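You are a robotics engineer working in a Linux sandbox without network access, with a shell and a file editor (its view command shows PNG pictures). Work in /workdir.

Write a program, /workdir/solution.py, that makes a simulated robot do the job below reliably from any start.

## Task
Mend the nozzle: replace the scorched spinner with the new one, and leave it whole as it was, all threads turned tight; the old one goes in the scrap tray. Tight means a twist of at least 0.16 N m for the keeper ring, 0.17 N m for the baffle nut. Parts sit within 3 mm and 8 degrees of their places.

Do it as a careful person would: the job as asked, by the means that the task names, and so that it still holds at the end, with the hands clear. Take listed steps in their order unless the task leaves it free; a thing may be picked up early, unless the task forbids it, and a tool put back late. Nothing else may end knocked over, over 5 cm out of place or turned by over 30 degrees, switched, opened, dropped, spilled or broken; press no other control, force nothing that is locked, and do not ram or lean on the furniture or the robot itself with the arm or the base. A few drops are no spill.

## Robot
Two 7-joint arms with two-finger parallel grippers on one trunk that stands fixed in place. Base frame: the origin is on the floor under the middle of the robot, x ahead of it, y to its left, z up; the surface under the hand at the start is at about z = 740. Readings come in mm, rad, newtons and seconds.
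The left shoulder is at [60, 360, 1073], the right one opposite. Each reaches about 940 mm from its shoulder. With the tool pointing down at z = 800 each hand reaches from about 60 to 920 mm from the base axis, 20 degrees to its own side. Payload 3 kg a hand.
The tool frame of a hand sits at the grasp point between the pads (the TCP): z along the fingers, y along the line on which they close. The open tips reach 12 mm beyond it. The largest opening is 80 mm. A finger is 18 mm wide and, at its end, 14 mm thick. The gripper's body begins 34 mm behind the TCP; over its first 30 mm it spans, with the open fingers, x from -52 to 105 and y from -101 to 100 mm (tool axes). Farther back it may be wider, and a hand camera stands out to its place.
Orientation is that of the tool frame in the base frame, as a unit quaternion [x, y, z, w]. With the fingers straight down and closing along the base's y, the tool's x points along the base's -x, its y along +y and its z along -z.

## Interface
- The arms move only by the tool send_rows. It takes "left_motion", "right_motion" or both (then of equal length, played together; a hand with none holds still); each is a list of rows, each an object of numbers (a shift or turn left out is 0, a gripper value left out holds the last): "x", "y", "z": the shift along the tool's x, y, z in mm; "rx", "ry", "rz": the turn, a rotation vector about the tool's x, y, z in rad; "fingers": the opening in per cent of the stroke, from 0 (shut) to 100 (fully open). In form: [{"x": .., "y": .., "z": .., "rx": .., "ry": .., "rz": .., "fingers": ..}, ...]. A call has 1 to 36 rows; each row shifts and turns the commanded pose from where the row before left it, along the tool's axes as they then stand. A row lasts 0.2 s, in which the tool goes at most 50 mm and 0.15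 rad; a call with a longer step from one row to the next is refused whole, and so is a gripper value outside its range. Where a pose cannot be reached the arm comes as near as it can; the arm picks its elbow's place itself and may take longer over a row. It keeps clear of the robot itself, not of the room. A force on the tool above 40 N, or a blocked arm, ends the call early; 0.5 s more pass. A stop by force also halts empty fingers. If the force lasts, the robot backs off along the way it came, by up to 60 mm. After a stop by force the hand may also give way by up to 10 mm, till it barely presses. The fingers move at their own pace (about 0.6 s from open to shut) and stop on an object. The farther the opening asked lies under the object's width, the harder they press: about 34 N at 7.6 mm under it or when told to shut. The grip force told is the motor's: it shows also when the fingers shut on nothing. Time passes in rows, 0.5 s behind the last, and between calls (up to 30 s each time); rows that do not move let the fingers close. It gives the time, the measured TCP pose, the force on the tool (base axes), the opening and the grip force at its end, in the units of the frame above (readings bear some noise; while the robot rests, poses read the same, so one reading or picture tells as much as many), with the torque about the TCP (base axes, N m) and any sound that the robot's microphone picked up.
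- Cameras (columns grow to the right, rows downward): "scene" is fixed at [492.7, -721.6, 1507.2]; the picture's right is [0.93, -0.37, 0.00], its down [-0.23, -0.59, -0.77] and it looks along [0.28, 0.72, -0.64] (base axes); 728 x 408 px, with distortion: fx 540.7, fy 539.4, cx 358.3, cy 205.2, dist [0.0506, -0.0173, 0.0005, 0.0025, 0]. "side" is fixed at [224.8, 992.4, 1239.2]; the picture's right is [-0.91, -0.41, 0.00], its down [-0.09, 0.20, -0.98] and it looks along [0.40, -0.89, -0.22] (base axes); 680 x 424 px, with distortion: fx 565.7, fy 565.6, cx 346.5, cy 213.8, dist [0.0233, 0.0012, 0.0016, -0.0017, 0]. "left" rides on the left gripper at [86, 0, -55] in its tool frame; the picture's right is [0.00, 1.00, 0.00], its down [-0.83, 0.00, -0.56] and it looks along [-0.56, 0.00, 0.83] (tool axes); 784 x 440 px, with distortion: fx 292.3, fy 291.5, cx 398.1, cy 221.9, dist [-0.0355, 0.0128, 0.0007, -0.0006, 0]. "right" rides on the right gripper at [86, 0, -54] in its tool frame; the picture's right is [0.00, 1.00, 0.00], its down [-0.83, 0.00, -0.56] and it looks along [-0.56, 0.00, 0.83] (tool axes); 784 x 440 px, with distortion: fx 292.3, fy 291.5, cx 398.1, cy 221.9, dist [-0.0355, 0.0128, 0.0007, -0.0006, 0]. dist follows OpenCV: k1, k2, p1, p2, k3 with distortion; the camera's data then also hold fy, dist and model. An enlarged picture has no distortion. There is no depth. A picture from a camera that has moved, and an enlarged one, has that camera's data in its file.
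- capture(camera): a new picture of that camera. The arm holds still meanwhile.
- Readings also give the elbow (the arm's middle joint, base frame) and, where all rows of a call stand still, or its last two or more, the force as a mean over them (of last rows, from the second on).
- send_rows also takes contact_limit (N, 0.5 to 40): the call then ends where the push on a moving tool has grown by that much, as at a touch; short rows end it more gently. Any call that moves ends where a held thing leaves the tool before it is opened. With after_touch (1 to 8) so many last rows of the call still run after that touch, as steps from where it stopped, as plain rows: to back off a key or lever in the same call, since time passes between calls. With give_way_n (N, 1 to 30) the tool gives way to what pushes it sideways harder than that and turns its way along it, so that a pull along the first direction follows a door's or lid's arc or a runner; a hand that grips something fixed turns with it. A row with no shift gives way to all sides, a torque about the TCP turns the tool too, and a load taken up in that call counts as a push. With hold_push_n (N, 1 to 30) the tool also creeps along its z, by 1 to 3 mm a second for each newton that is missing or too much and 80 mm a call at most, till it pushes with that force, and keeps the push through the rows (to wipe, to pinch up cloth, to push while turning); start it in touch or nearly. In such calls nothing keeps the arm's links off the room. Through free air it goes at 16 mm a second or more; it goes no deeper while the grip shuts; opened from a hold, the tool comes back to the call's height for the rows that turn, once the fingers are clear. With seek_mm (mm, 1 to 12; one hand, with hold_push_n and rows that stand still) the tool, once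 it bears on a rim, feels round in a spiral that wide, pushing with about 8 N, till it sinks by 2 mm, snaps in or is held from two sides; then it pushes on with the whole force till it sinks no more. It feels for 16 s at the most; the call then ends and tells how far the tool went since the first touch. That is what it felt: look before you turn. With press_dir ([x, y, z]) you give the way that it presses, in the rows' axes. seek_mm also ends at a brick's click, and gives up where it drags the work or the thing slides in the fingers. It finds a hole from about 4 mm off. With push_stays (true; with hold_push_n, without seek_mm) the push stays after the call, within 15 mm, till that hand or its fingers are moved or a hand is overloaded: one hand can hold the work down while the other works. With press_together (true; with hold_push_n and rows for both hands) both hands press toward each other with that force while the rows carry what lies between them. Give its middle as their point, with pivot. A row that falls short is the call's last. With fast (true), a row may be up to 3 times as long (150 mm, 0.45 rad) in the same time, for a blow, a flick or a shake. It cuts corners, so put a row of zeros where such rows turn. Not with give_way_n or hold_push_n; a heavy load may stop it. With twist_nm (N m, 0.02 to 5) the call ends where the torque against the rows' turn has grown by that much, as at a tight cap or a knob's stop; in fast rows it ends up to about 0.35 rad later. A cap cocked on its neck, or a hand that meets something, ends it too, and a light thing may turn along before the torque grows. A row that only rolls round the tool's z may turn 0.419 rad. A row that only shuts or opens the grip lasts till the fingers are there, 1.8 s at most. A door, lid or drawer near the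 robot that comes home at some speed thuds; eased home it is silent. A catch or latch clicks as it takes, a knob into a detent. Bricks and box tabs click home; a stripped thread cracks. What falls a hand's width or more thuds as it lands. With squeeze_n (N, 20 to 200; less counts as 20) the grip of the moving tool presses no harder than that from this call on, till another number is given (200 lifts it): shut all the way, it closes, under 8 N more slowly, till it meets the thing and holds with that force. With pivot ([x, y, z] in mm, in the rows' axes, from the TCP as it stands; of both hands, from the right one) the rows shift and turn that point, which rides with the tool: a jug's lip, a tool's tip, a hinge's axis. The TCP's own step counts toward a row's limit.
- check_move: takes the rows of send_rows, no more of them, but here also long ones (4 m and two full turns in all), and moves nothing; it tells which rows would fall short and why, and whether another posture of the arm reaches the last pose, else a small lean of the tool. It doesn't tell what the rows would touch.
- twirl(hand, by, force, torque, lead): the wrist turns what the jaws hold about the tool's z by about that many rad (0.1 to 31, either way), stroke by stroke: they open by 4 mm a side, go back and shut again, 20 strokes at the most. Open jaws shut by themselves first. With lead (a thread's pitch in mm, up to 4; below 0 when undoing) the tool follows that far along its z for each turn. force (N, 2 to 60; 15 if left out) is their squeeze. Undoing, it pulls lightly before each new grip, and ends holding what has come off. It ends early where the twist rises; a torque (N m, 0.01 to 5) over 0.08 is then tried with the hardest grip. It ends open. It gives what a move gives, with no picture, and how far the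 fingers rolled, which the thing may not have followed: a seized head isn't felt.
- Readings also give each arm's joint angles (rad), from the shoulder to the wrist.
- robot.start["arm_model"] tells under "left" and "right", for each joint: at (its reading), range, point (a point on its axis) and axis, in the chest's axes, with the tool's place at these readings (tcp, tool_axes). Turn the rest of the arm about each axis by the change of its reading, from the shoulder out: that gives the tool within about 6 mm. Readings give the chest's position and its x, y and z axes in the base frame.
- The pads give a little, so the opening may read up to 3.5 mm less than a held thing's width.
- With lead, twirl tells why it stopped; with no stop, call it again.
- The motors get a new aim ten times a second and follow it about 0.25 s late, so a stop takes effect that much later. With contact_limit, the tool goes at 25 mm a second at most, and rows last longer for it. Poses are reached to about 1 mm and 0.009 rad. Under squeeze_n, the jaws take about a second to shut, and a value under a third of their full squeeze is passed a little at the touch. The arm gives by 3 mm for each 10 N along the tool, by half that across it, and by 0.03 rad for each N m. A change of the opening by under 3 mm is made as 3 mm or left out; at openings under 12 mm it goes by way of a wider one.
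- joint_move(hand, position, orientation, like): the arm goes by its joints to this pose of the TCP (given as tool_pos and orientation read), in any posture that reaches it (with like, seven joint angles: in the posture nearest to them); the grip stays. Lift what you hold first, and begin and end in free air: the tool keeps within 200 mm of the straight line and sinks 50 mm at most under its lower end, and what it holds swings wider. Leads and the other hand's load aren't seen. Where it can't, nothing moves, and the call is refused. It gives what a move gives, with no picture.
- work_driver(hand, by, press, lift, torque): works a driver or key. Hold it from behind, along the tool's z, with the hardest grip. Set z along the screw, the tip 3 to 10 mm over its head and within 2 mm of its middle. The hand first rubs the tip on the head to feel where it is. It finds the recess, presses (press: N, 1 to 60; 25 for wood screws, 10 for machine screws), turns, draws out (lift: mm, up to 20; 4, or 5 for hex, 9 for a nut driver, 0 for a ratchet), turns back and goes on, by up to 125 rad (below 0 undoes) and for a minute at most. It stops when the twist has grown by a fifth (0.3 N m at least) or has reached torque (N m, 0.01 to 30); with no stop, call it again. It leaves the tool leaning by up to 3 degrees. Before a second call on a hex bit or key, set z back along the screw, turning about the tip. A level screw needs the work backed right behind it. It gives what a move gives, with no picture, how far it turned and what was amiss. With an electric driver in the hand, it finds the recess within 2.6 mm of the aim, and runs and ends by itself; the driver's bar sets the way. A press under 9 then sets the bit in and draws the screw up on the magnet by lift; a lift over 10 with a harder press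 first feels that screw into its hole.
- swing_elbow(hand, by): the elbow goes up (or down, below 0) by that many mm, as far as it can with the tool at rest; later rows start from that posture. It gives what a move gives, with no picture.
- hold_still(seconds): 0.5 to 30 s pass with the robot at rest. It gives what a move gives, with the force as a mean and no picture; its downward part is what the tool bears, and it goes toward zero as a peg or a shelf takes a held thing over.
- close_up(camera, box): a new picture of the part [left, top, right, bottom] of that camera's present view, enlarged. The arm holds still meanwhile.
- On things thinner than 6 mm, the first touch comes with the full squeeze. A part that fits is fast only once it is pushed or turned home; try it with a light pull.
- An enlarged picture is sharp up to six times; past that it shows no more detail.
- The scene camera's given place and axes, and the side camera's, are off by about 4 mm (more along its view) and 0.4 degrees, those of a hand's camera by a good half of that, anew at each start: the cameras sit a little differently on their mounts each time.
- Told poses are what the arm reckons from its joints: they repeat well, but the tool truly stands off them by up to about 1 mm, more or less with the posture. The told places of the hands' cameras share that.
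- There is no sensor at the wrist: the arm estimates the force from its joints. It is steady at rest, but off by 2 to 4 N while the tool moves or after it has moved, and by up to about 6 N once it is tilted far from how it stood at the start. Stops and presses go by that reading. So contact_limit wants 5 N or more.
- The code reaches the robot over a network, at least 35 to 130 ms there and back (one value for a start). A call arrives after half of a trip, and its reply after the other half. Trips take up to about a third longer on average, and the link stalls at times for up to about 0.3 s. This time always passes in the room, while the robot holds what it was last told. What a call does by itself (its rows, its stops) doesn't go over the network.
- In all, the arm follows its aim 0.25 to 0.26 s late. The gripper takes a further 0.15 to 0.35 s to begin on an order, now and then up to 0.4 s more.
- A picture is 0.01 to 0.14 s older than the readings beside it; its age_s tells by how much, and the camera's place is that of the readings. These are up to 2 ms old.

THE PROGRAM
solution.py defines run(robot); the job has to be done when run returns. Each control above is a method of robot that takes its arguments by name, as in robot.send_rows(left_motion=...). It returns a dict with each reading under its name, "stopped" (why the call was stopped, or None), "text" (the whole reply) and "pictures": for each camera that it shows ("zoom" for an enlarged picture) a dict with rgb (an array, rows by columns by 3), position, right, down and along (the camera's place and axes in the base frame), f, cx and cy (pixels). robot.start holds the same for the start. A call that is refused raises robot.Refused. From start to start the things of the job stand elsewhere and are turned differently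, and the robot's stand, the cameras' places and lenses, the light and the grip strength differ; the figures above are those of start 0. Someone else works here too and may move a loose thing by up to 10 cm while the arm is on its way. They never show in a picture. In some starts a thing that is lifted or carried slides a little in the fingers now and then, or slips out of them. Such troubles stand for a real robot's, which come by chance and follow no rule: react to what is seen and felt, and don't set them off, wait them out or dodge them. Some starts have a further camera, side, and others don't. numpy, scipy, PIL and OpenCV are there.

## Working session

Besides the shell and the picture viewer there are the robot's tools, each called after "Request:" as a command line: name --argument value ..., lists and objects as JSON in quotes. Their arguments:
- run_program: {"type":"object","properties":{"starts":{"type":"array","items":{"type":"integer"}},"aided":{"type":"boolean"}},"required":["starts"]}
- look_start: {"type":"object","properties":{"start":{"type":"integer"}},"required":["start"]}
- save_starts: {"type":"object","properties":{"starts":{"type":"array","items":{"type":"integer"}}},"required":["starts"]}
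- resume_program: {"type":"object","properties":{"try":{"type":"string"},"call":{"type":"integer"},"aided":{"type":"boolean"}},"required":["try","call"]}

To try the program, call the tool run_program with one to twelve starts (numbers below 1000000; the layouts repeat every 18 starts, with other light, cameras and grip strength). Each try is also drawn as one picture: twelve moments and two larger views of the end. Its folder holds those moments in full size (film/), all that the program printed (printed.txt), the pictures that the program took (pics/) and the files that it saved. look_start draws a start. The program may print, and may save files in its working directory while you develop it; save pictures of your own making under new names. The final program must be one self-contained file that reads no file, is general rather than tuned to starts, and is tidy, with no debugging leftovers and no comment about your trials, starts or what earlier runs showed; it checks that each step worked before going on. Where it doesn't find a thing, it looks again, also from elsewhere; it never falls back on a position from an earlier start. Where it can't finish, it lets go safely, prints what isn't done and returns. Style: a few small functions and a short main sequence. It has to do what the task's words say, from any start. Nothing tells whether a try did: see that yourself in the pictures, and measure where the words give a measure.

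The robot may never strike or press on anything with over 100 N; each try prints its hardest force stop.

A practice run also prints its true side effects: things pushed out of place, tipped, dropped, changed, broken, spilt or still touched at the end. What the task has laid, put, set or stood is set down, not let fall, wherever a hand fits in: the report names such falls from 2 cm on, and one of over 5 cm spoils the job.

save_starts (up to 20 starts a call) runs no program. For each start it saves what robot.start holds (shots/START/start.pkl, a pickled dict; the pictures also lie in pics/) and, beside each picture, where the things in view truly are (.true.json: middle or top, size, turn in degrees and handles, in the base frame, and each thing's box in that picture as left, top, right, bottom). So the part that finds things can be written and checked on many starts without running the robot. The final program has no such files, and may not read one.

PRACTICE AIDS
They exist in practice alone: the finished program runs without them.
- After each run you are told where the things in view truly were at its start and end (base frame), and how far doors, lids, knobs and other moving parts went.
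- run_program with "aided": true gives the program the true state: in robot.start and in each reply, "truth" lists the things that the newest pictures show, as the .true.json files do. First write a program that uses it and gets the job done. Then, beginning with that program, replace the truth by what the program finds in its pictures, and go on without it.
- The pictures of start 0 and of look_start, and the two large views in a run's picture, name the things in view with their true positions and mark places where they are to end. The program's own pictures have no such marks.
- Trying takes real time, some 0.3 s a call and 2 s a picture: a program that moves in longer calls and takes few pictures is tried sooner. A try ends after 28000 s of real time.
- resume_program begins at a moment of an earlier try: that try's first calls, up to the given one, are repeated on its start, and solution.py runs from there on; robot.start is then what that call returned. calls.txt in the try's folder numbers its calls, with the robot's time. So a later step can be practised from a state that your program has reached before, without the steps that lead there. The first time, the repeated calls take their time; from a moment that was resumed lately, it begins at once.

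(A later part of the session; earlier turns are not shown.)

View /workdir/o.png

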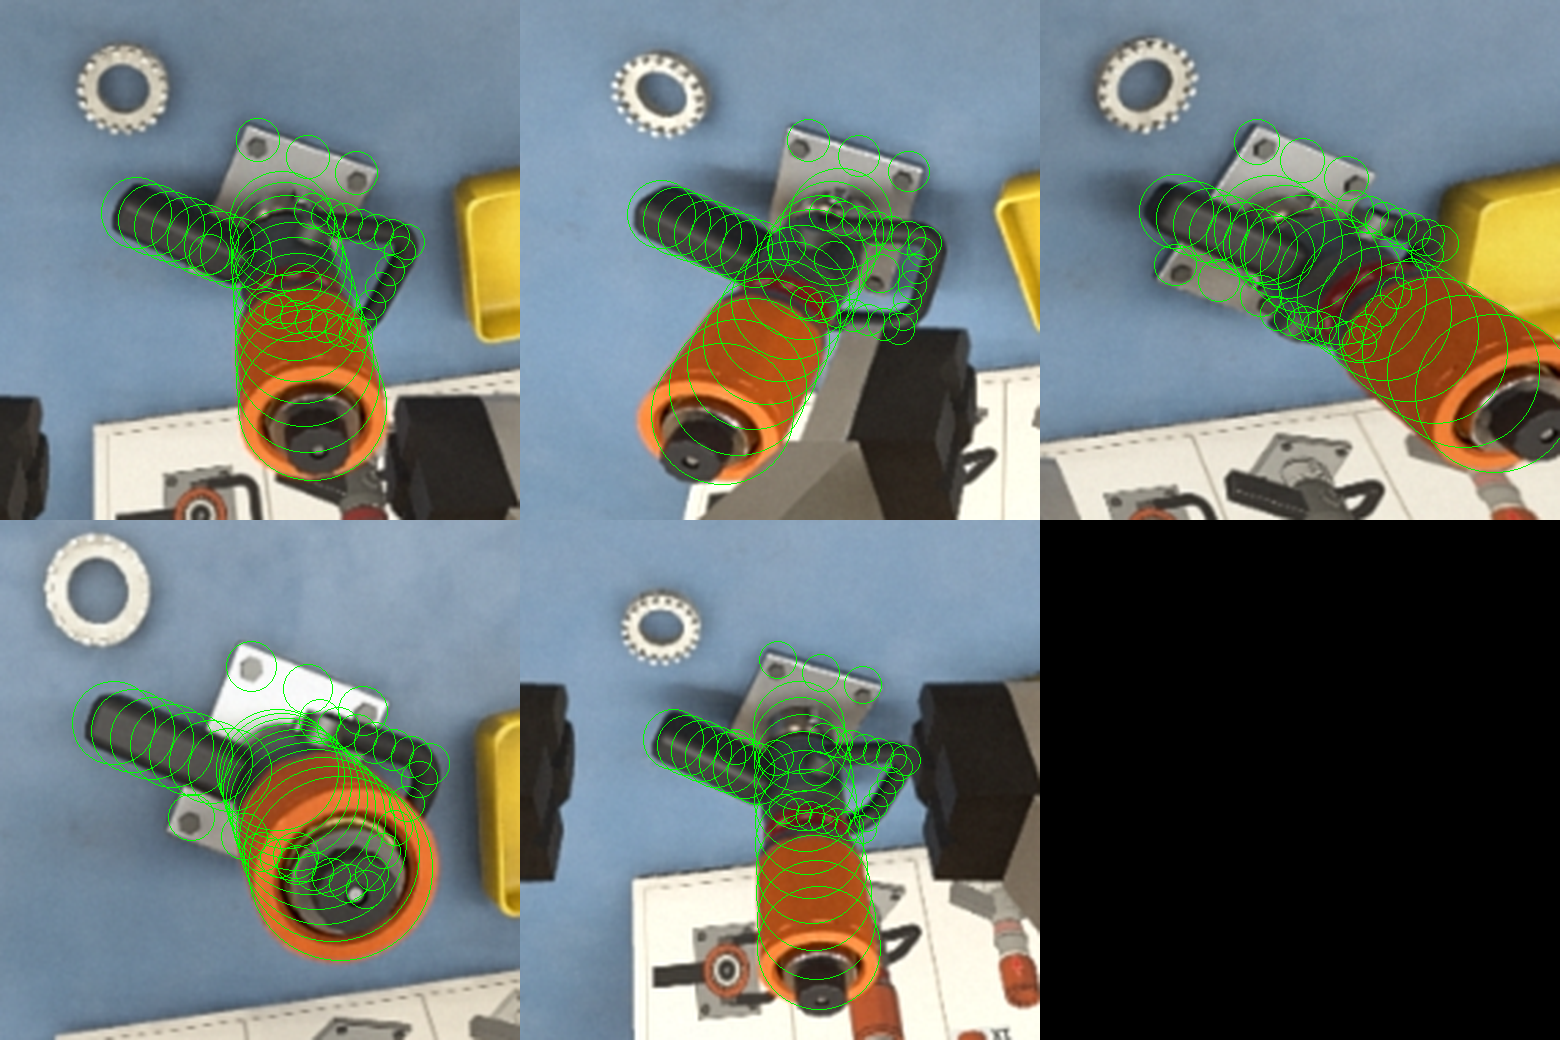

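```bash
cd /workdir && wc -l main.py debug.py && sed -n 1,450p main.py
```

```text
  899 main.py
   53 debug.py
  952 total
"""Mend the fog nozzle: swap its scorched spinner for the new one and rebuild the head.

Lengths are in mm and angles in rad. The place of a part is the point under its middle, and
its axis is the way its top points.
Every step first looks at its part, then does the next thing that is missing, and is
repeated until a look shows that it is done.
"""
from dataclasses import dataclass, field, replace

import cv2
import numpy as np
from scipy.spatial.transform import Rotation

UP = np.array([0.0, 0.0, 1.0])
TABLE = 740.0        # height of the bench, until it has been felt
HEAD_TOP = 185.0     # top of the baffle nut over the bench
WALL = 9.0           # of the bumper, at its lip
TIP = 12.0           # reach of the fingertips beyond the TCP
REACH = 835.0        # level distance from the shoulder at which a hand still works
TWISTS = (0.35, 0.35, 0.35, 0.28, 0.28, 0.22, 0.22)    # N m; the lower ones serve where the pads slip first
SEEN = 0.55          # edge score from which a part counts as seen
LOOKOUTS = ((560, -130), (520, 90), (600, -380), (700, -150), (400, -130))
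LEANS = (-0.45, -0.35, -0.2, 0.0, 0.35, 0.7, 0.95)    # as far as the hand can lean near the bench
ALL, NEAR, FAR = (-180, 180), (-75, 75), (80, 280)    # arcs in degrees; 0 faces the camera

# The hand as boxes in the tool frame: body, its upper half, side box, camera, wrist.
HAND_BOXES = [((-22, -102, -70), (22, 102, -32)), ((-32, -102, -150), (32, 102, -70)),
              ((-53, -18, -100), (0, 18, -40)), ((0, -18, -100), (112, 18, -45)),
              ((-46, -46, -260), (46, 46, -100))]
# The nozzle as balls (x along its handle, y, height, radius): body, handle, bail, foot.
NOZZLE_BALLS = np.array([(0, 0, h, 30) for h in range(10, 170, 15)]
                        + [(x, 0, 64 - x / 6, 18) for x in range(30, 86, 9)]
                        + [(x, y, 50, 9) for x in range(-54, 1, 9) for y in (-32, 32)]
                        + [(-54, y, 48, 8) for y in range(-24, 25, 12)]
                        + [(x, y, 0, 12) for x in (-30, 0, 30) for y in (-40, 40)], float)
TRAY_BALLS = np.array([(x, y, 24, 6) for x in range(-60, 61, 10) for y in (-50, 50)]
                      + [(x, y, 24, 6) for x in (-65, 65) for y in range(-50, 51, 10)], float)


class Mishap(Exception):
    """A step went wrong, but may be tried again."""


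@dataclass(eq=False)
class Part:
    name: str
    width: float
    height: float
    seat: float             # its underside over the bench when it is home on the nozzle
    grip: float             # the TCP over its underside when it is held
    top: tuple              # the circles that show from above: (radius, height, arc)
    under: tuple = None     # those that show when it is upside down, if they differ
    pitch: float = 0.0      # of its thread
    thread: float = 0.0     # how far over the seat its thread begins
    at: np.ndarray = None   # where it was last seen or put
    axis: np.ndarray = field(default_factory=UP.copy)
    fast: bool = False      # tightened or snapped home

    def middle(self, axis):
        """From its place to its middle."""
        return (abs(axis[2]) * self.height + np.hypot(*axis[:2]) * self.width) / 2 * UP

    def edges(self, places, axis, eye):
        """Points along each edge that the eye would see, for each of the places."""
        middles, circles = places + self.middle(axis), self.top
        sight = eye - middles.mean(0)
        if sight @ axis < 0:
            axis, circles = -axis, self.under or self.top
        if sight @ axis < 0.2 * np.linalg.norm(sight):
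            circles = [circle for circle in circles if circle[0] > self.width / 2 - 2]
        side = np.cross(axis, eye - middles)[:, None]
        side /= np.linalg.norm(side, axis=-1, keepdims=True)
        bases, front = (middles - self.height / 2 * axis)[:, None], np.cross(side, axis)
        for radius, height, (first, last) in circles:
            angle = np.radians(np.arange(first + 5, last, 10))[:, None]
            yield bases + height * axis + radius * (np.cos(angle) * front + np.sin(angle) * side)
        if axis[2] == 0:
            for flank in (side, -side):
                along = np.arange(1, self.height, 2)[:, None] * axis
                yield bases + (self.width / 2 - 0.7) * flank + along


@dataclass
class Load:
    """A part in the fingers: its width there, their gap, and its middle and axis in the tool frame."""
    part: Part
    width: float
    gap: float
    middle: np.ndarray
    axis: np.ndarray


def make_parts():
    teeth = ((14.1, 9, ALL), (23.5, 8.9, NEAR), (23.5, 0.5, NEAR))
    back = ((14.1, 15, ALL), (23.3, 16, ALL), (23.3, 16, FAR), (23.5, 7.5, NEAR))
    return (Part('rubber bumper', 59, 54, 116, 41,
                 ((28.7, 53.9, ALL), (20.6, 52.2, ALL), (22.6, 54, FAR), (28.7, 0.3, NEAR)),
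                 ((28.4, 53.9, ALL), (24.6, 52.6, ALL), (25.1, 54, NEAR), (28.7, 0.3, NEAR))),
            Part('baffle nut', 25, 12, 173, 15,
                 ((3.4, 12, ALL), (12, 11.7, FAR), (12.1, 0.3, NEAR)),
                 ((3.3, 11.2, ALL), (12, 11.7, FAR), (12.1, 0.3, NEAR)), pitch=1.0, thread=6.1),
            Part('baffle disc', 35, 8, 165, 14,
                 ((17, 8, FAR), (17.5, 7.6, NEAR), (4.6, 8, ALL), (17.5, 0.6, NEAR))),
            Part('keeper ring', 38, 15, 149.3, 21,
                 ((14.1, 15, ALL), (14.1, 15, ALL), (18.7, 14.9, ALL), (18.7, 0.3, NEAR)),
                 ((14.1, 14, ALL), (15.1, 15, ALL), (18.7, 14.9, ALL), (18.7, 0.3, NEAR)),
                 pitch=1.5, thread=5.2),
            Part('scorched spinner', 47, 16, 140, 14.5, teeth, back),
            Part('new spinner', 47, 16, 140, 14.5, teeth, back))


# ---------------------------------------------------------------- pictures

def level(a, b):
    """Distance between places as seen from above."""
    return np.linalg.norm((np.asarray(a) - b)[..., :2], axis=-1)


def heading(turn):
    return np.array([np.cos(turn), np.sin(turn), 0.0])


def bearing(vector):
    return np.arctan2(vector[1], vector[0])


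def grid(centre, reach, step):
    axes = [np.arange(-int(r / step), int(r / step) + 1) * step for r in reach]
    return centre + np.stack(np.meshgrid(*axes, indexing='ij'), -1)


class View:
    """One picture, with the camera that took it."""

    def __init__(self, picture, shift):
        self.camera = picture
        self.eye = np.asarray(picture['position']) + shift
        self.light = np.log(picture['rgb'].astype(np.float32) + 15)
        self.fields = {}

    def project(self, points):
        camera, ray = self.camera, points - self.eye
        depth = np.maximum(ray @ camera['along'], 1.0)
        x, y = ray @ camera['right'] / depth, ray @ camera['down'] / depth
        if 'dist' in camera:
            k1, k2, p1, p2, _ = camera['dist']
            r2 = x * x + y * y
            gain = 1 + k1 * r2 + k2 * r2 * r2
            x, y = (x * gain + 2 * p1 * x * y + p2 * (r2 + 2 * x * x),
                    y * gain + 2 * p2 * x * y + p1 * (r2 + 2 * y * y))
        return np.stack([camera['cx'] + camera['f'] * x,
                         camera['cy'] + camera.get('fy', camera['f']) * y], -1).astype(np.float32)

    def colours(self, points):
        """Log red, green and blue at a table of points; 0 outside the picture."""
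        return cv2.remap(self.light, self.project(points), None, cv2.INTER_LINEAR)

    def edge_field(self, blur):
        """Direction (as a doubled angle) and local prominence of the edges."""
        light = cv2.GaussianBlur(self.light, (0, 0), blur)
        gx, gy = cv2.Sobel(light, -1, 1, 0) / 8, cv2.Sobel(light, -1, 0, 1) / 8
        size = np.sqrt((gx * gx + gy * gy).sum(2)) + 1e-6
        way = np.dstack([(gx * gx - gy * gy).sum(2), (2 * gx * gy).sum(2)])
        usual = cv2.GaussianBlur(size, (0, 0), 1 + 4 * blur) + 0.006 / blur
        return way / (size * (size / 2 + usual))[..., None]

    def match(self, part, axis, places, slack):
        """How well the part, give or take `slack`, lies on edges at each of the places."""
        blur = slack * self.camera['f'] / np.linalg.norm(self.eye - places.mean(0)) / 2
        blur = round(max(0.8, blur), 1)
        if blur not in self.fields:
            self.fields[blur] = self.edge_field(blur)
        votes = []
        for points in part.edges(places, axis, self.eye):
            pixels = self.project(points)
            tx, ty = np.moveaxis(np.gradient(pixels, axis=1), -1, 0)
            a, b = np.moveaxis(cv2.remap(self.fields[blur], pixels, None, cv2.INTER_LINEAR), -1, 0)
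            votes.append((a * (ty * ty - tx * tx) - 2 * b * tx * ty) / (tx * tx + ty * ty + 1e-9))
        return np.hstack(votes).mean(1)


def fit(views, part, guess, reach, axis=UP):
    """The score and the place where the part fits best, within `reach` (x, y, z) of the guess."""
    best, near = np.asarray(guess), reach
    for step in (1.0, 0.4, 0.15):
        places = grid(best, near, step).reshape(-1, 3)
        places = places[(np.abs(places - guess) <= np.add(reach, 0.01)).all(1)]
        scores = np.mean([view.match(part, axis, places, step) for view in views], 0)
        best, near = places[scores.argmax()], np.minimum(reach, 2.5 * step)
    return scores.max(), best


def lying_axis(view, part, guess, reach):
    """The level axis with which the part fits best; near its last one, if it lay on its side."""
    turn, places = bearing(part.axis), grid(guess, reach, 2.0).reshape(-1, 3)
    for span, step, slack in ((180 if part.axis[2] else 80, 10, 2.0), (8, 2, 1.0)):
        turn = max(turn + np.radians(range(-span, span + 1, step)),
                   key=lambda trial: view.match(part, heading(trial), places, slack).max())
        best = places[view.match(part, heading(turn), places, slack).argmax()]
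        places = grid(best, (3, 3, 0), 0.75).reshape(-1, 3)
    return heading(turn)


def bench_map(height):
    """Points 2 mm apart over all of the bench that the hands reach."""
    return grid(np.array([620, -100, height]), (330, 520, 0), 2.0)[:, :, 0]


def tint(view, table, points):
    """The colours at the points, less the bench's own colour; nan outside the picture."""
    everywhere = view.colours(bench_map(table)[::4, ::4])
    colours = view.colours(points)
    colours[colours[..., 0] < 2.5] = np.nan
    return colours - np.median(everywhere[everywhere[..., 0] > 2.5], axis=0)


def is_bare(tints):
    return (np.abs(tints[..., 0] - tints[..., 2]) < 0.22) & (np.abs(tints[..., 1]) < 0.5)


def likely_places(view, table, part, height):
    """Places in a wide picture that may hold the part, and whether a thing stands alone there."""
    places = bench_map(height)
    tints = tint(view, table, places + part.middle(UP))
    covered = np.float32(~is_bare(tints) & ~np.isnan(tints[..., 0]))
    trials = places[cv2.blur(covered, (int(part.width / 2),) * 2) > 0.3][:32000]
    scores = view.match(part, UP, trials, 2.0) if len(trials) else np.zeros(1)
    for _ in range(4):
        if scores.max() > 0.3:
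            best = trials[scores.argmax()]
            yield best, False
            scores[level(trials, best) < 20] = 0
    _, _, boxes, middles = cv2.connectedComponentsWithStats(np.uint8(~is_bare(tints)))
    for box, (column, row) in zip(boxes, middles.astype(int)):
        if 0.1 < 4 * box[4] / part.width ** 2 and 2 * max(box[2:4]) < 2.2 * part.width:
            yield places[row, column], True


def is_scorched(view, table, spinner, place, axis):
    """The two spinners have one shape, but the scorched one is dark brown."""
    ring = replace(spinner, top=((22, 7, ALL),), under=((22, 12, ALL),))
    red, green, blue = np.median(tint(view, table, next(ring.edges(place[None], axis, view.eye)))[0], 0)
    return red - blue - green > 1.0


def tray_outline(view, table):
    """Middle and turn of the yellow tray, and how much of it shows (1 for all)."""
    points = bench_map(table + 17)
    red, green, blue = np.moveaxis(tint(view, table, points), -1, 0)
    yellow = np.uint8((green - blue > 0.55) & (red - green < 0.75 * (green - blue)))
    yellow = cv2.morphologyEx(yellow, cv2.MORPH_OPEN, np.ones((3, 3)))
    outlines = cv2.findContours(yellow, cv2.RETR_EXTERNAL, cv2.CHAIN_APPROX_NONE)[0]
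    if not outlines:
        return None, 0.0, 0.0
    columns, rows = max(outlines, key=cv2.contourArea)[:, 0].T
    middle, (a, b), turn = cv2.minAreaRect(np.float32(points[rows, columns, :2]))
    shown = min(max(a, b) / 130, min(a, b) / 100)
    return np.array([*middle, table + 4]), np.radians(turn if a > b else turn + 90), shown


def handle_direction(views, foot):
    """The turn at which a dark bar stands out from the nozzle's body."""
    bar = np.array([[(x, y, 64) for x in range(44, 90, 4)] for y in (0, -6, 6, -26, 26)], float)
    turns = np.radians(np.arange(0, 360, 2))
    contrast = []
    for turn in turns:
        points = foot + Rotation.from_euler('z', turn).apply(bar.reshape(-1, 3)).reshape(bar.shape)
        shades = [view.colours(points)[..., 2] for view in views]
        contrast.append(sum(np.maximum(s[3:].min(0) - s[:3].max(0), 0).mean() for s in shades))
    return turns[np.argmax(contrast)]


# ---------------------------------------------------------------- hands

def attitude(yaw, lean=0.0):
    """Tool axes: pointing down, turned by `yaw`, then leant about the closing line."""
    return Rotation.from_euler('ZY', [yaw, np.pi + lean]).as_matrix()


def rotation_between(a, b):
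    return Rotation.from_matrix(a.T @ b).as_rotvec()


class Hand:
    """One arm. Rows start from the commanded pose, so that is tracked beside the measured one."""

    def __init__(self, robot, side):
        self.robot, self.side = robot, side
        self.sign = 1 if side == 'left' else -1
        self.shoulder = np.array([60.0, 360 * self.sign, 1073])
        self.middle_yaw = -1.2 * self.sign
        self.camera_shift = np.zeros(3)
        self.load = None
        self.read(robot.start, resync=True)

    def read(self, reply, resync=False):
        self.position = np.array(reply[self.side + '_tool_pos'], float)
        self.axes = Rotation.from_quat(reply[self.side + '_orientation']).as_matrix()
        self.gap = reply[self.side + '_finger_gap']
        self.text, self.stopped = reply['text'], reply['stopped']
        if resync or self.stopped or 'out of reach' in self.text:
            self.aim, self.aim_axes = self.position, self.axes

    def yaw(self):
        turn = np.arctan2(-self.aim_axes[0, 1], self.aim_axes[1, 1]) - self.middle_yaw
        return self.middle_yaw + (turn + np.pi) % (2 * np.pi) - np.pi

    def lean(self):
        return np.arcsin(self.aim_axes[2, 0])

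    def rows(self, stops, step, turn=0.14):
        """Rows that lead through the stops (place, yaw, lean), each with the pose it ends in."""
        place, axes, yaw, lean = self.aim, self.aim_axes, self.yaw(), self.lean()
        for goal, goal_yaw, goal_lean in stops:
            swing = abs(goal_yaw - yaw) + abs(goal_lean - lean) + 0.03
            count = int(max(np.linalg.norm(goal - place) / step, swing / turn)) + 1
            for line in np.linspace([*place, yaw, lean], [*goal, goal_yaw, goal_lean], count + 1)[1:]:
                after = attitude(*line[3:])
                values = [*(line[:3] - place) @ axes, *rotation_between(axes, after)]
                place, axes, (yaw, lean) = line[:3], after, line[3:]
                yield dict(zip(('x', 'y', 'z', 'rx', 'ry', 'rz'), map(float, values))), place, axes

    def send(self, rows, resync=False, **options):
        self.read(self.robot.send_rows(**{self.side + '_motion': rows}, **options), resync)
        if self.load and ('left the tool' in self.text or self.gap < self.load.gap - 3):
            self.load.part.at, self.load = None, None
            raise Mishap('it slipped out of the fingers')
        if 'out of reach' in self.text:
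            raise Mishap('the arm does not reach there')

    def follow(self, stops, step=40, **options):
        """Move straight from stop to stop; True if something stopped the hand on the way."""
        path = list(self.rows(stops, step))
        for i in range(0, len(path), 36):
            _, self.aim, self.aim_axes = path[i:i + 36][-1]
            self.send([row for row, _, _ in path[i:i + 36]], **options)
            if self.stopped:
                return True
        self.aim = self.aim + (self.position - self.aim) / 2
        drift = rotation_between(self.aim_axes, self.axes)
        self.aim_axes = self.aim_axes @ Rotation.from_rotvec(drift / 2).as_matrix()
        return False

    def feel(self, place, **options):
        return self.follow([(place, self.yaw(), self.lean())], **options)

    def go(self, stops, **options):
        if self.follow(stops, **options):
            raise Mishap('the hand met something')

    def move(self, place, yaw=None, lean=None, **options):
        yaw, lean = self.yaw() if yaw is None else yaw, self.lean() if lean is None else lean
        self.go([(place, yaw, lean)], **options)

    def reaches(self, stops):
        rows = [row for row, _, _ in self.rows(stops, 60, 0.3)]
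        return 'fall short' not in self.robot.check_move(**{self.side + '_motion': rows})['text']

    def open(self, gap):
        self.load = None
        self.send([{'fingers': min(100.0, gap / 0.8)}])

    def close(self, width, give=3.5):
        self.send([{'fingers': 0.0}], squeeze_n=200)
        if not width - give < self.gap < width + 2:
            raise Mishap(f'the fingers closed to {self.gap} mm, not on the part')

    def twirl(self, **options):
        """Returns how far the fingers rolled."""
        reply = self.robot.twirl(hand=self.side, force=30, **options)
        self.read(reply, resync=True)
        return reply.get('fingers rolled', 0.0)

    def look(self):
        picture = self.robot.capture(camera=self.side)['pictures'][self.side]
        return View(picture, self.axes @ self.camera_shift)

    def close_up(self, wide, part, place, margin):
        """An enlarged picture of the part and the margin round it."""
        corners = grid(0, (1, 1, 1), 1.0).reshape(-1, 3)
        pixels = wide.project(place + part.middle(UP) + corners * (part.width / 2 + np.array(margin)))
        size = np.array(wide.light.shape[1::-1])
        half = np.clip(np.ptp(pixels, axis=0) / size, 1 / 6, 1).max() * size / 2
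        middle = np.clip((pixels.min(0) + pixels.max(0)) / 2, half, size - half)
        box = [int(v) for v in (*(middle - half), *(middle + half))]
        picture = self.robot.close_up(camera=self.side, box=box)['pictures']['zoom']
        return View(picture, self.axes @ self.camera_shift)


def clearance(path, axes, gap, balls, table):
    """The least room round the hand while its TCP is at the points of the path."""
    fingers = [((-9, -gap / 2 - 15, -34), (9, gap / 2 + 15, TIP)),
               ((-9, -gap / 2 - 26, -34), (9, gap / 2 + 26, -14))]
    low, high = np.array(HAND_BOXES + fingers, float).transpose(1, 0, 2)[:, :, None, None]
    centres = (balls[:, :3] - path[:, None]) @ axes
    outside = np.maximum(0, np.maximum(low - centres, centres - high))
    lowest = np.minimum(low * axes[2], high * axes[2]).sum(-1)[:len(HAND_BOXES)].min()
    return min((np.linalg.norm(outside, axis=-1) - balls[:, 3]).min(), path[:, 2].min() + lowest - table)


# ---------------------------------------------------------------- the bench

class Bench:
    """The hands, and what is known of the things before them."""

    def __init__(self, robot):
        self.left, self.right = Hand(robot, 'left'), Hand(robot, 'right')
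        self.parts = make_parts()
        self.bumper, self.nut, self.disc, self.keeper, self.old, self.new = self.parts
        self.table = TABLE
        self.foot = None        # where the nozzle's axis meets the bench
        self.handle = 0.0       # turn of the nozzle's handle
        self.tray = None        # middle of its floor, and its turn
        self.bare = False       # which points of the bench map were seen to be bare

    def on_nozzle(self, part):
        return level(part.at, self.foot) < 15 and part.at[2] > self.table + 100

    def seat(self, part):
        return self.foot + part.seat * UP

    def obstacles(self, but):
        def placed(balls, origin, turn):
            return np.c_[origin + Rotation.from_euler('z', turn).apply(balls[:, :3]), balls[:, 3]]
        balls = [placed(NOZZLE_BALLS, self.foot, self.handle)]
        if self.tray:
            balls.append(placed(TRAY_BALLS, self.tray[0] - 4 * UP, self.tray[1]))
        for part in self.parts:
            if part is not but and part.at is not None:
                top = part.at + 2 * part.middle(part.axis)
                balls.append([[*(top - part.width / 3 * UP), part.width / 2 + 2]])
        return np.vstack(balls)


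def clear_height(bench, hand):
    hanging = hand.load.middle[2] + hand.load.part.width / 2 if hand.load else 0
    return bench.table + HEAD_TOP + 15 + max(TIP, hanging)


def way_up(bench, hand, place, yaw, lean):
    """Stops from a pose out along the tool, then straight up till the hand is over everything."""
    corner = place - attitude(yaw, lean)[:, 2] * max(0, bench.table + 75 - place[2]) / np.cos(lean)
    top = corner + max(0, clear_height(bench, hand) - corner[2]) * UP
    return [(place, yaw, lean), (corner, yaw, lean), (top, yaw, lean)]


def rise_clear(bench, hand):
    if hand.aim[2] < clear_height(bench, hand) - 2:
        hand.go(way_up(bench, hand, hand.aim, hand.yaw(), hand.lean())[1:], step=20)
```

```bash
cd /workdir && sed -n 450,900p main.py
```

```text
def travel(bench, hand, place, yaw, lean=0.0):
    """Bring the hand to a pose: over everything, and warily where it may meet something."""
    stops = [(place, yaw, lean)]
    aside = np.linalg.norm(((place - hand.aim) @ hand.aim_axes)[:2])
    if aside > 8 or abs(yaw - hand.yaw()) + abs(lean - hand.lean()) > 0.1:
        *stops, top = way_up(bench, hand, place, yaw, lean)
        rise_clear(bench, hand)
        hand.move(*top)
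    if place[2] < min(hand.aim[2], clear_height(bench, hand)) - 1:
        hand.go(stops[::-1], step=5, contact_limit=10)
    elif np.linalg.norm(place - hand.aim) > 2:
        hand.go(stops[:1], step=20)


def rest(bench, hand):
    place = np.array([400, 470 * hand.sign, bench.table + 350])
    if np.linalg.norm(hand.aim - place) > 20:
        travel(bench, hand, place, 0.0)


def use(bench, hand):
    """Clear the bench for one hand."""
    rest(bench, bench.left if hand is bench.right else bench.right)
    return hand


def attitudes(hand):
    for lean in LEANS:
        for yaw in hand.middle_yaw + np.arange(-2.7, 2.71, 0.15):
            yield yaw, lean, attitude(yaw, lean)


def choose(bench, hand, part, poses):
    """Of the poses (cost, TCP, yaw, lean), the best one that has room round it and is in reach."""
    balls, rated = bench.obstacles(but=part), []
    for cost, tcp, yaw, lean in poses:
        stops, axes = way_up(bench, hand, tcp, yaw, lean), attitude(yaw, lean)
        path = np.r_[np.linspace(tcp, stops[1][0], 5), np.linspace(stops[1][0], stops[2][0], 10)]
        room = clearance(path, axes, part.width + 16, balls, bench.table)
        stretch = level(path - 190 * axes[:, 2], hand.shoulder).max()
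        if room > 1 and stretch < 805:
            facing = bearing(tcp - hand.shoulder)
            cost += 10 * abs(lean) + 3 * (lean != 0) + 2 * abs(yaw - facing) - min(room, 14)
            cost += abs(stretch - 600) / 50
            rated.append((cost, stops))
    start = way_up(bench, hand, hand.aim, hand.yaw(), hand.lean())[1:]
    for _, stops in sorted(rated, key=lambda entry: entry[0])[:80]:
        if hand.reaches(start + stops[::-1]):
            return stops[0]
    raise Mishap('no pose of the hand has room there')


def by_wall(bench, part, lean):
    """Off the nozzle the rubber bumper stays round only if it is held by its wall."""
    return part is bench.bumper and part.axis[2] == 1 and lean == 0 and not bench.on_nozzle(part)


def plan_grip(bench, hand, part):
    """A grip across the part's axis; for a fallen part, one that lets the hand right it."""
    if bench.on_nozzle(part):
        return np.array([*bench.foot[:2], part.at[2] + part.grip]), 0.0, 0.0
    back, poses = part.grip - part.height / 2 if part.axis[2] == 1 else 8, []
    for yaw, lean, axes in attitudes(hand):
        tcp = part.at + part.middle(part.axis) - back * axes[:, 2]
        tcp[2] = max(tcp[2], bench.table + 2 + TIP * np.cos(lean) + 9 * np.sin(abs(lean)))
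        if by_wall(bench, part, lean):
            tcp = part.at + (part.height + 1) * UP + (part.width - WALL) / 2 * axes[:, 1]
        if abs(part.axis @ axes[:, 1]) < 0.08:
            righted = max(attitude(0, later)[2] @ (part.axis @ axes) for later in LEANS)
            poses.append((-100 * righted, tcp, yaw, lean))
    return choose(bench, hand, part, poses)


def plan_release(bench, hand, spot):
    """A pose in which the held part rests on the spot, as upright as it can."""
    load, poses = hand.load, []
    for yaw, lean, axes in attitudes(hand):
        axis = axes @ load.axis
        poses.append((-1000 * axis[2], spot + load.part.middle(axis) - axes @ load.middle, yaw, lean))
    return choose(bench, hand, load.part, poses)


# ---------------------------------------------------------------- finding things

def survey(bench):
    """Wide pictures of the bench, from one lookout after another."""
    hand = use(bench, bench.right)
    for x, y in LOOKOUTS:
        travel(bench, hand, np.array([x, y, bench.table + 340]), 0.0, 0.15)
        view = hand.look()
        bench.bare = bench.bare | is_bare(tint(view, bench.table, bench_map(bench.table)))
        note_tray(bench, view)
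        yield view


def note_tray(bench, view):
    middle, turn, shown = tray_outline(view, bench.table)
    if 0.95 < shown < 1.25:
        bench.tray = middle, turn
    return 0.95 < shown < 1.25


def best_pose(view, part, guess, reach, upright, lying):
    """Score, place and axis of the part near the guess; in doubt it stands as it last did."""
    axes = [UP] + [-UP] * bool(part.under and not upright)
    if lying:
        axes.append(lying_axis(view, part, guess, reach))
    poses = [(*fit([view], part, guess, reach, axis), axis) for axis in axes]
    return max(poses, key=lambda pose: pose[0] + 0.045 * (pose[2][2] == part.axis[2]))


def search(bench, part, height):
    """Look all over the bench for a part that rests at that height; True if it was found."""
    raised = height > bench.table
    reach = (12, 12, 4 * raised)
    others = [other for other in bench.parts if other is not part and other.at is not None]
    for wide in survey(bench):
        for guess, alone in likely_places(wide, bench.table, part, height):
            if any(level(guess, other.at) < other.width / 2 + 18 * alone for other in others):
                continue
            view = bench.right.close_up(wide, part, guess, reach)
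            score, place, axis = best_pose(view, part, guess, reach, raised, alone and not raised)
            if part in (bench.old, bench.new):
                score *= is_scorched(wide, bench.table, part, place, axis) == (part is bench.old)
            if score > (SEEN + 0.1 if raised else SEEN - 0.1 if alone else SEEN + 0.2):
                part.at, part.axis = place, axis
                return True
    return False


def inspect(bench, hand, part):
    """Look for the part from over its last place; True if it is there."""
    seated, guess, reach = bench.on_nozzle(part), part.at, (14, 14, 0)
    if seated:
        rise = 8 + part.height / 5
        guess, reach = bench.seat(part) + (rise - 3) * UP, (0.4, 0.6, rise)
        travel(bench, hand, bench.seat(part) + (part.height + 55) * UP, 0.0)
    else:
        tcp, yaw, lean = plan_grip(bench, hand, part)
        if part.axis[2] == 1:
            travel(bench, hand, tcp - 55 * attitude(yaw, lean)[:, 2], yaw, lean)
        else:
            travel(bench, hand, np.array([*part.at[:2], clear_height(bench, hand)]), yaw)
    view = hand.close_up(hand.look(), part, guess, reach)
    score, place, axis = best_pose(view, part, guess, reach, seated, part.axis[2] == 0)
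    if score < SEEN - (0.1 if seated or axis[2] == 0 else 0):
        return False
    part.at, part.axis = place, axis
    return True


def nearest_hand(bench, place):
    if level(place, bench.right.shoulder) < max(REACH, level(place, bench.left.shoulder)):
        return bench.right
    return bench.left


def find(bench, part, hand=None):
    """Measure the part, wherever it is now, and return the hand that is left over it."""
    for _ in range(3):
        if part.at is not None:
            hand = use(bench, hand or nearest_hand(bench, part.at))
            if inspect(bench, hand, part):
                return hand
        hand = None
        if not search(bench, part, bench.table):
            part.at, part.axis = bench.seat(part), UP
    raise Mishap('it is nowhere to be seen')


def find_nozzle(bench, nut):
    """See the nozzle, feel its height and axis, and set the hand's camera right by them."""
    hand, bumper = bench.right, bench.bumper
    if not search(bench, bumper, bench.table + bumper.seat):
        raise Mishap('the nozzle is nowhere to be seen')
    top = bumper.at + (HEAD_TOP - bumper.seat) * UP
    travel(bench, hand, top + 60 * UP, 0.0)
    views = [hand.close_up(hand.look(), bumper, bumper.at, 10)]
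    travel(bench, hand, top + 22 * UP, 0.0)
    views.append(hand.close_up(hand.look(), bumper, bumper.at, 10))
    bore = nut.top[0][0], HEAD_TOP - bumper.seat, ALL
    score, seen = fit(views, replace(bumper, top=(*bumper.top, bore)), bumper.at, (9, 9, 6))
    if score < SEEN - 0.1:
        raise Mishap('the head of the nozzle is not clear to see')
    top[:2] = seen[:2]
    hand.open(0)
    if not hand.feel(top + (TIP - 8) * UP, step=1.5, contact_limit=6):
        raise Mishap('the top of the nozzle was not felt')
    top[2] = hand.position[2] - TIP
    bench.table, wides = top[2] - HEAD_TOP, []
    for yaw, across in ((np.pi / 2, 0), (0.0, 1)):
        hand.move(top + 60 * UP, yaw)
        hand.open(nut.width + 20)
        wides.append(hand.look())
        hand.move(top + (nut.grip - nut.height) * UP, step=5, contact_limit=10)
        hand.close(nut.width)
        top[across] = hand.position[across]
        hand.open(nut.width + 20)
        hand.move(hand.aim + 25 * UP)
    bench.foot = top - HEAD_TOP * UP
    bench.handle = handle_direction(wides, bench.foot)
    hand.camera_shift = hand.camera_shift + (bench.seat(bumper) - seen) @ attitude(0.0)
    for part in bench.parts[:-1]:
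        part.at, part.fast = bench.seat(part), True
    return True


# ---------------------------------------------------------------- handling

def grasp(bench, hand, part):
    """Close the fingers on a part that has just been found."""
    tcp, yaw, lean = plan_grip(bench, hand, part)
    axes, wall = attitude(yaw, lean), by_wall(bench, part, lean)
    width = WALL if wall else part.width
    hand.open(width + 15)
    travel(bench, hand, tcp - 25 * axes[:, 2], yaw, lean)
    hand.move(tcp, yaw, lean, step=4, contact_limit=8)
    hand.close(width, give=width / 2 if part is bench.bumper else 3.5)
    middle = np.array([*bench.foot[:2], part.at[2]]) if bench.on_nozzle(part) else part.at
    middle = (middle + part.middle(part.axis) - hand.position) @ axes
    middle[1] = -(part.width - WALL) / 2 - 0.8 if wall else 0
    hand.load = Load(part, width, hand.gap, middle, part.axis @ axes)


def turn_left(part, rise):
    """The turn that moves a threaded part by `rise`, and a little more."""
    return min(31, 4 + 2 * np.pi * max(rise, 0) / part.pitch)


def unscrew(bench, hand, part):
    """Turn the gripped part up its thread until it follows a light pull."""
    free = bench.seat(part) + (part.grip + part.thread) * UP
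    rise, load, hand.load = free[2] - part.at[2] - part.grip, hand.load, None
    for _ in range(8):
        rise += hand.twirl(by=-turn_left(part, rise), lead=-part.pitch) * part.pitch / (2 * np.pi)
        if 'come off' not in hand.text:
            hand.open(part.width + 12)
            hand.move(free - max(rise, 0) * UP, lean=0.0, step=5, contact_limit=10)
            if rise > 0.3:
                continue
            hand.close(part.width)
            if hand.feel(hand.aim + 9 * UP, step=1, contact_limit=12):
                hand.open(part.width + 12)
                hand.move(free, lean=0.0, step=5, contact_limit=10)
                continue
        hand.load = replace(load, gap=hand.gap)
        return
    raise Mishap('it does not come off its thread')


def lift(bench, hand, part):
    """Take the gripped part off the nozzle, or off the bench."""
    if bench.on_nozzle(part):
        if part.pitch:
            unscrew(bench, hand, part)
        part.fast = False
        hand.move(np.array([*hand.aim[:2], clear_height(bench, hand)]), step=5, contact_limit=30)
    else:
        hand.move(hand.aim - 20 * hand.aim_axes[:, 2], step=10)


def free_spot(bench, part, hands):
    """A bare place near the nozzle, with room for the hands that will work there."""
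    points = bench_map(bench.table)
    room = 2 * cv2.distanceTransform(np.pad(np.uint8(bench.bare), 1), cv2.DIST_L2, 3)[1:-1, 1:-1]
    lacks = [90 - room, 190 - level(points, bench.foot), (points[..., 0] - bench.foot[0]) / 4]
    for other in bench.parts:
        if other is not part and other.at is not None:
            lacks.append((135 if bench.bumper in (part, other) else 95) - level(points, other.at))
    for hand in hands:
        lacks.append(np.abs(level(points, hand.shoulder) - 540) - 160)
    if bench.tray:
        lacks.append(160 - level(points, bench.tray[0]))
    cost = level(points, bench.foot) + 30 * np.maximum(np.max(lacks, 0), 0)
    return points.reshape(-1, 3)[cost.argmin()]


def set_down(bench, hand, spot):
    """Lower the held part till it rests on the spot, and let go."""
    tcp, yaw, lean = plan_release(bench, hand, spot)
    axes, load = attitude(yaw, lean), hand.load
    travel(bench, hand, tcp - 16 * axes[:, 2], yaw, lean)
    if not hand.feel(tcp - 10 * UP, step=2, contact_limit=6):
        raise Mishap('the bench was not felt')
    axis = axes @ load.axis
    load.part.at = np.array([*(hand.position + axes @ load.middle)[:2], spot[2]])
    load.part.axis = UP if axis[2] > 0.6 else heading(bearing(axis))
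    hand.open(load.width + 12)
    hand.move(hand.aim - 30 * axes[:, 2], step=10)


def park(bench, hand, also=None):
    set_down(bench, hand, free_spot(bench, hand.load.part, {hand, also or bench.right}))


def insert(bench, hand, part):
    """Lower the held part over the nozzle's axis as far as it goes, and let go."""
    offset = attitude(0.0) @ hand.load.middle - part.middle(UP)
    travel(bench, hand, bench.foot + (HEAD_TOP + 20) * UP - offset, 0.0)
    guess = hand.position + offset
    score, place = fit([hand.close_up(hand.look(), part, guess, 6)], part, guess, (9, 3, 9))
    if score < SEEN - 0.2:
        raise Mishap('it does not sit well in the fingers')
    if score > SEEN and np.linalg.norm(place - guess) > 1.5:
        offset = place - hand.position
    end = bench.seat(part) + part.thread * UP - offset
    if part is bench.bumper:
        end[2] = bench.table + HEAD_TOP + TIP + 2
    hand.move(bench.foot + (HEAD_TOP + 8) * UP - offset, step=5)
    hand.feel(end - (part is not bench.bumper) * 3 * UP, step=2, contact_limit=6)
    if hand.position[2] > end[2] + 1.8:
        hand.send([{}] * 3, resync=True, hold_push_n=8, seek_mm=5)
    if hand.position[2] > end[2] + 4:
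        hand.move(hand.aim + 10 * UP, step=5)
        raise Mishap('it does not go over the stem')
    part.at, part.fast = bench.seat(part), False
    hand.open(hand.gap + 12)


def tighten(bench, hand, part):
    """Turn the gripped part down its thread until the twist asked for is felt twice."""
    home = bench.seat(part) + part.grip * UP
    rise, firm, idle, hand.load = part.at[2] - bench.seat(part)[2], 0, 0, None
    while firm < 2:
        if idle == len(TWISTS):
            raise Mishap('it does not turn tight')
        rolled = hand.twirl(by=turn_left(part, rise), lead=part.pitch, torque=TWISTS[idle])
        if 'torque asked for' in hand.text:
            firm += 1
        elif rise <= 0 or rolled < 1:
            idle += 1
        rise -= rolled * part.pitch / (2 * np.pi)
        hand.move(home + max(rise, 0) * UP, lean=0.0, step=5, contact_limit=10)
    part.fast = True


def press_home(bench, hand, part):
    """Push the gripped bumper down until it snaps onto its seat."""
    firm = hand.feel(hand.aim - 16 * UP, step=1, contact_limit=24)
    part.fast = firm or 'snap' in hand.text
    hand.open(80)


def empty_hands(bench):
    """After a mishap: set down what is still held, and lift the hands clear."""
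    for hand in (bench.right, bench.left):
        if hand.load and hand.load.part.fast:
            hand.open(hand.load.width + 12)
        elif hand.load:
            park(bench, hand)
        if hand.aim[2] < clear_height(bench, hand):
            hand.open(max(hand.gap + 6, 20))
            rise_clear(bench, hand)


# ---------------------------------------------------------------- the job

def locate(bench, part):
    if not search(bench, part, bench.table):
        raise Mishap('it is nowhere to be seen')
    return True


def take_off(bench, part):
    hand = find(bench, part)
    if not bench.on_nozzle(part):
        return True
    grasp(bench, hand, part)
    lift(bench, hand, part)
    park(bench, hand)


def scrap(bench, part):
    if not bench.tray and not any(bench.tray for _ in survey(bench)):
        raise Mishap('the tray is nowhere to be seen')
    bringer = nearest_hand(bench, bench.tray[0])
    near = part.at is not None and level(part.at, bringer.shoulder) < 780
    hand = find(bench, part, bringer if near and not bench.on_nozzle(part) else None)
    if level(part.at, bench.tray[0]) < 50:
        return True
    grasp(bench, hand, part)
    lift(bench, hand, part)
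    if hand is not bringer:
        return park(bench, hand, also=bringer)
    toward = bearing(bench.tray[0] - hand.shoulder)
    lookout = bench.tray[0] - 90 * heading(toward)
    travel(bench, hand, np.array([*lookout[:2], clear_height(bench, hand)]), toward)
    if not note_tray(bench, hand.look()):
        bench.tray = None
        raise Mishap('the tray is not where it was')
    set_down(bench, hand, bench.tray[0])


def put_on(bench, part):
    hand = find(bench, part)
    if not bench.on_nozzle(part):
        grasp(bench, hand, part)
        lift(bench, hand, part)
        ready = hand is bench.right and hand.load.axis[2] < -0.999
        return insert(bench, hand, part) if ready else park(bench, hand)
    rise = part.at[2] - bench.seat(part)[2]
    if rise < 1.5 and (part.fast or not (part.pitch or part is bench.bumper)):
        return True
    grasp(bench, hand, part)
    if part is bench.bumper and rise < 5:
        press_home(bench, hand, part)
    elif part.pitch and not part.fast:
        tighten(bench, hand, part)
    else:
        lift(bench, hand, part)
        park(bench, hand)


def withdraw(bench, _):
    for hand in (bench.right, bench.left):
        rest(bench, hand)
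    return True


def until_done(bench, step, part):
    """Repeat a step until it finds nothing left to do, tidying up after each mishap."""
    mishaps, untidy = 0, False
    for _ in range(16):
        try:
            if untidy:
                empty_hands(bench)
            untidy = False
            if mishaps >= 6:
                break
            if step(bench, part):
                return True
        except (Mishap, bench.right.robot.Refused) as mishap:
            print(f'{part.name}: {mishap}')
            mishaps, untidy = mishaps + 1, True
    return False


def run(robot):
    bench = Bench(robot)
    head = [bench.bumper, bench.nut, bench.disc, bench.keeper]
    steps = [(find_nozzle, bench.nut), (locate, bench.new),
             *((take_off, part) for part in head), (scrap, bench.old),
             *((put_on, part) for part in [bench.new, *head[::-1]])]
    while steps and until_done(bench, *steps[0]):
        steps.pop(0)
    until_done(bench, withdraw, bench.bumper)
    for step, part in steps:
        print('Not done:', step.__name__.replace('_', ' '), '-', part.name)
```

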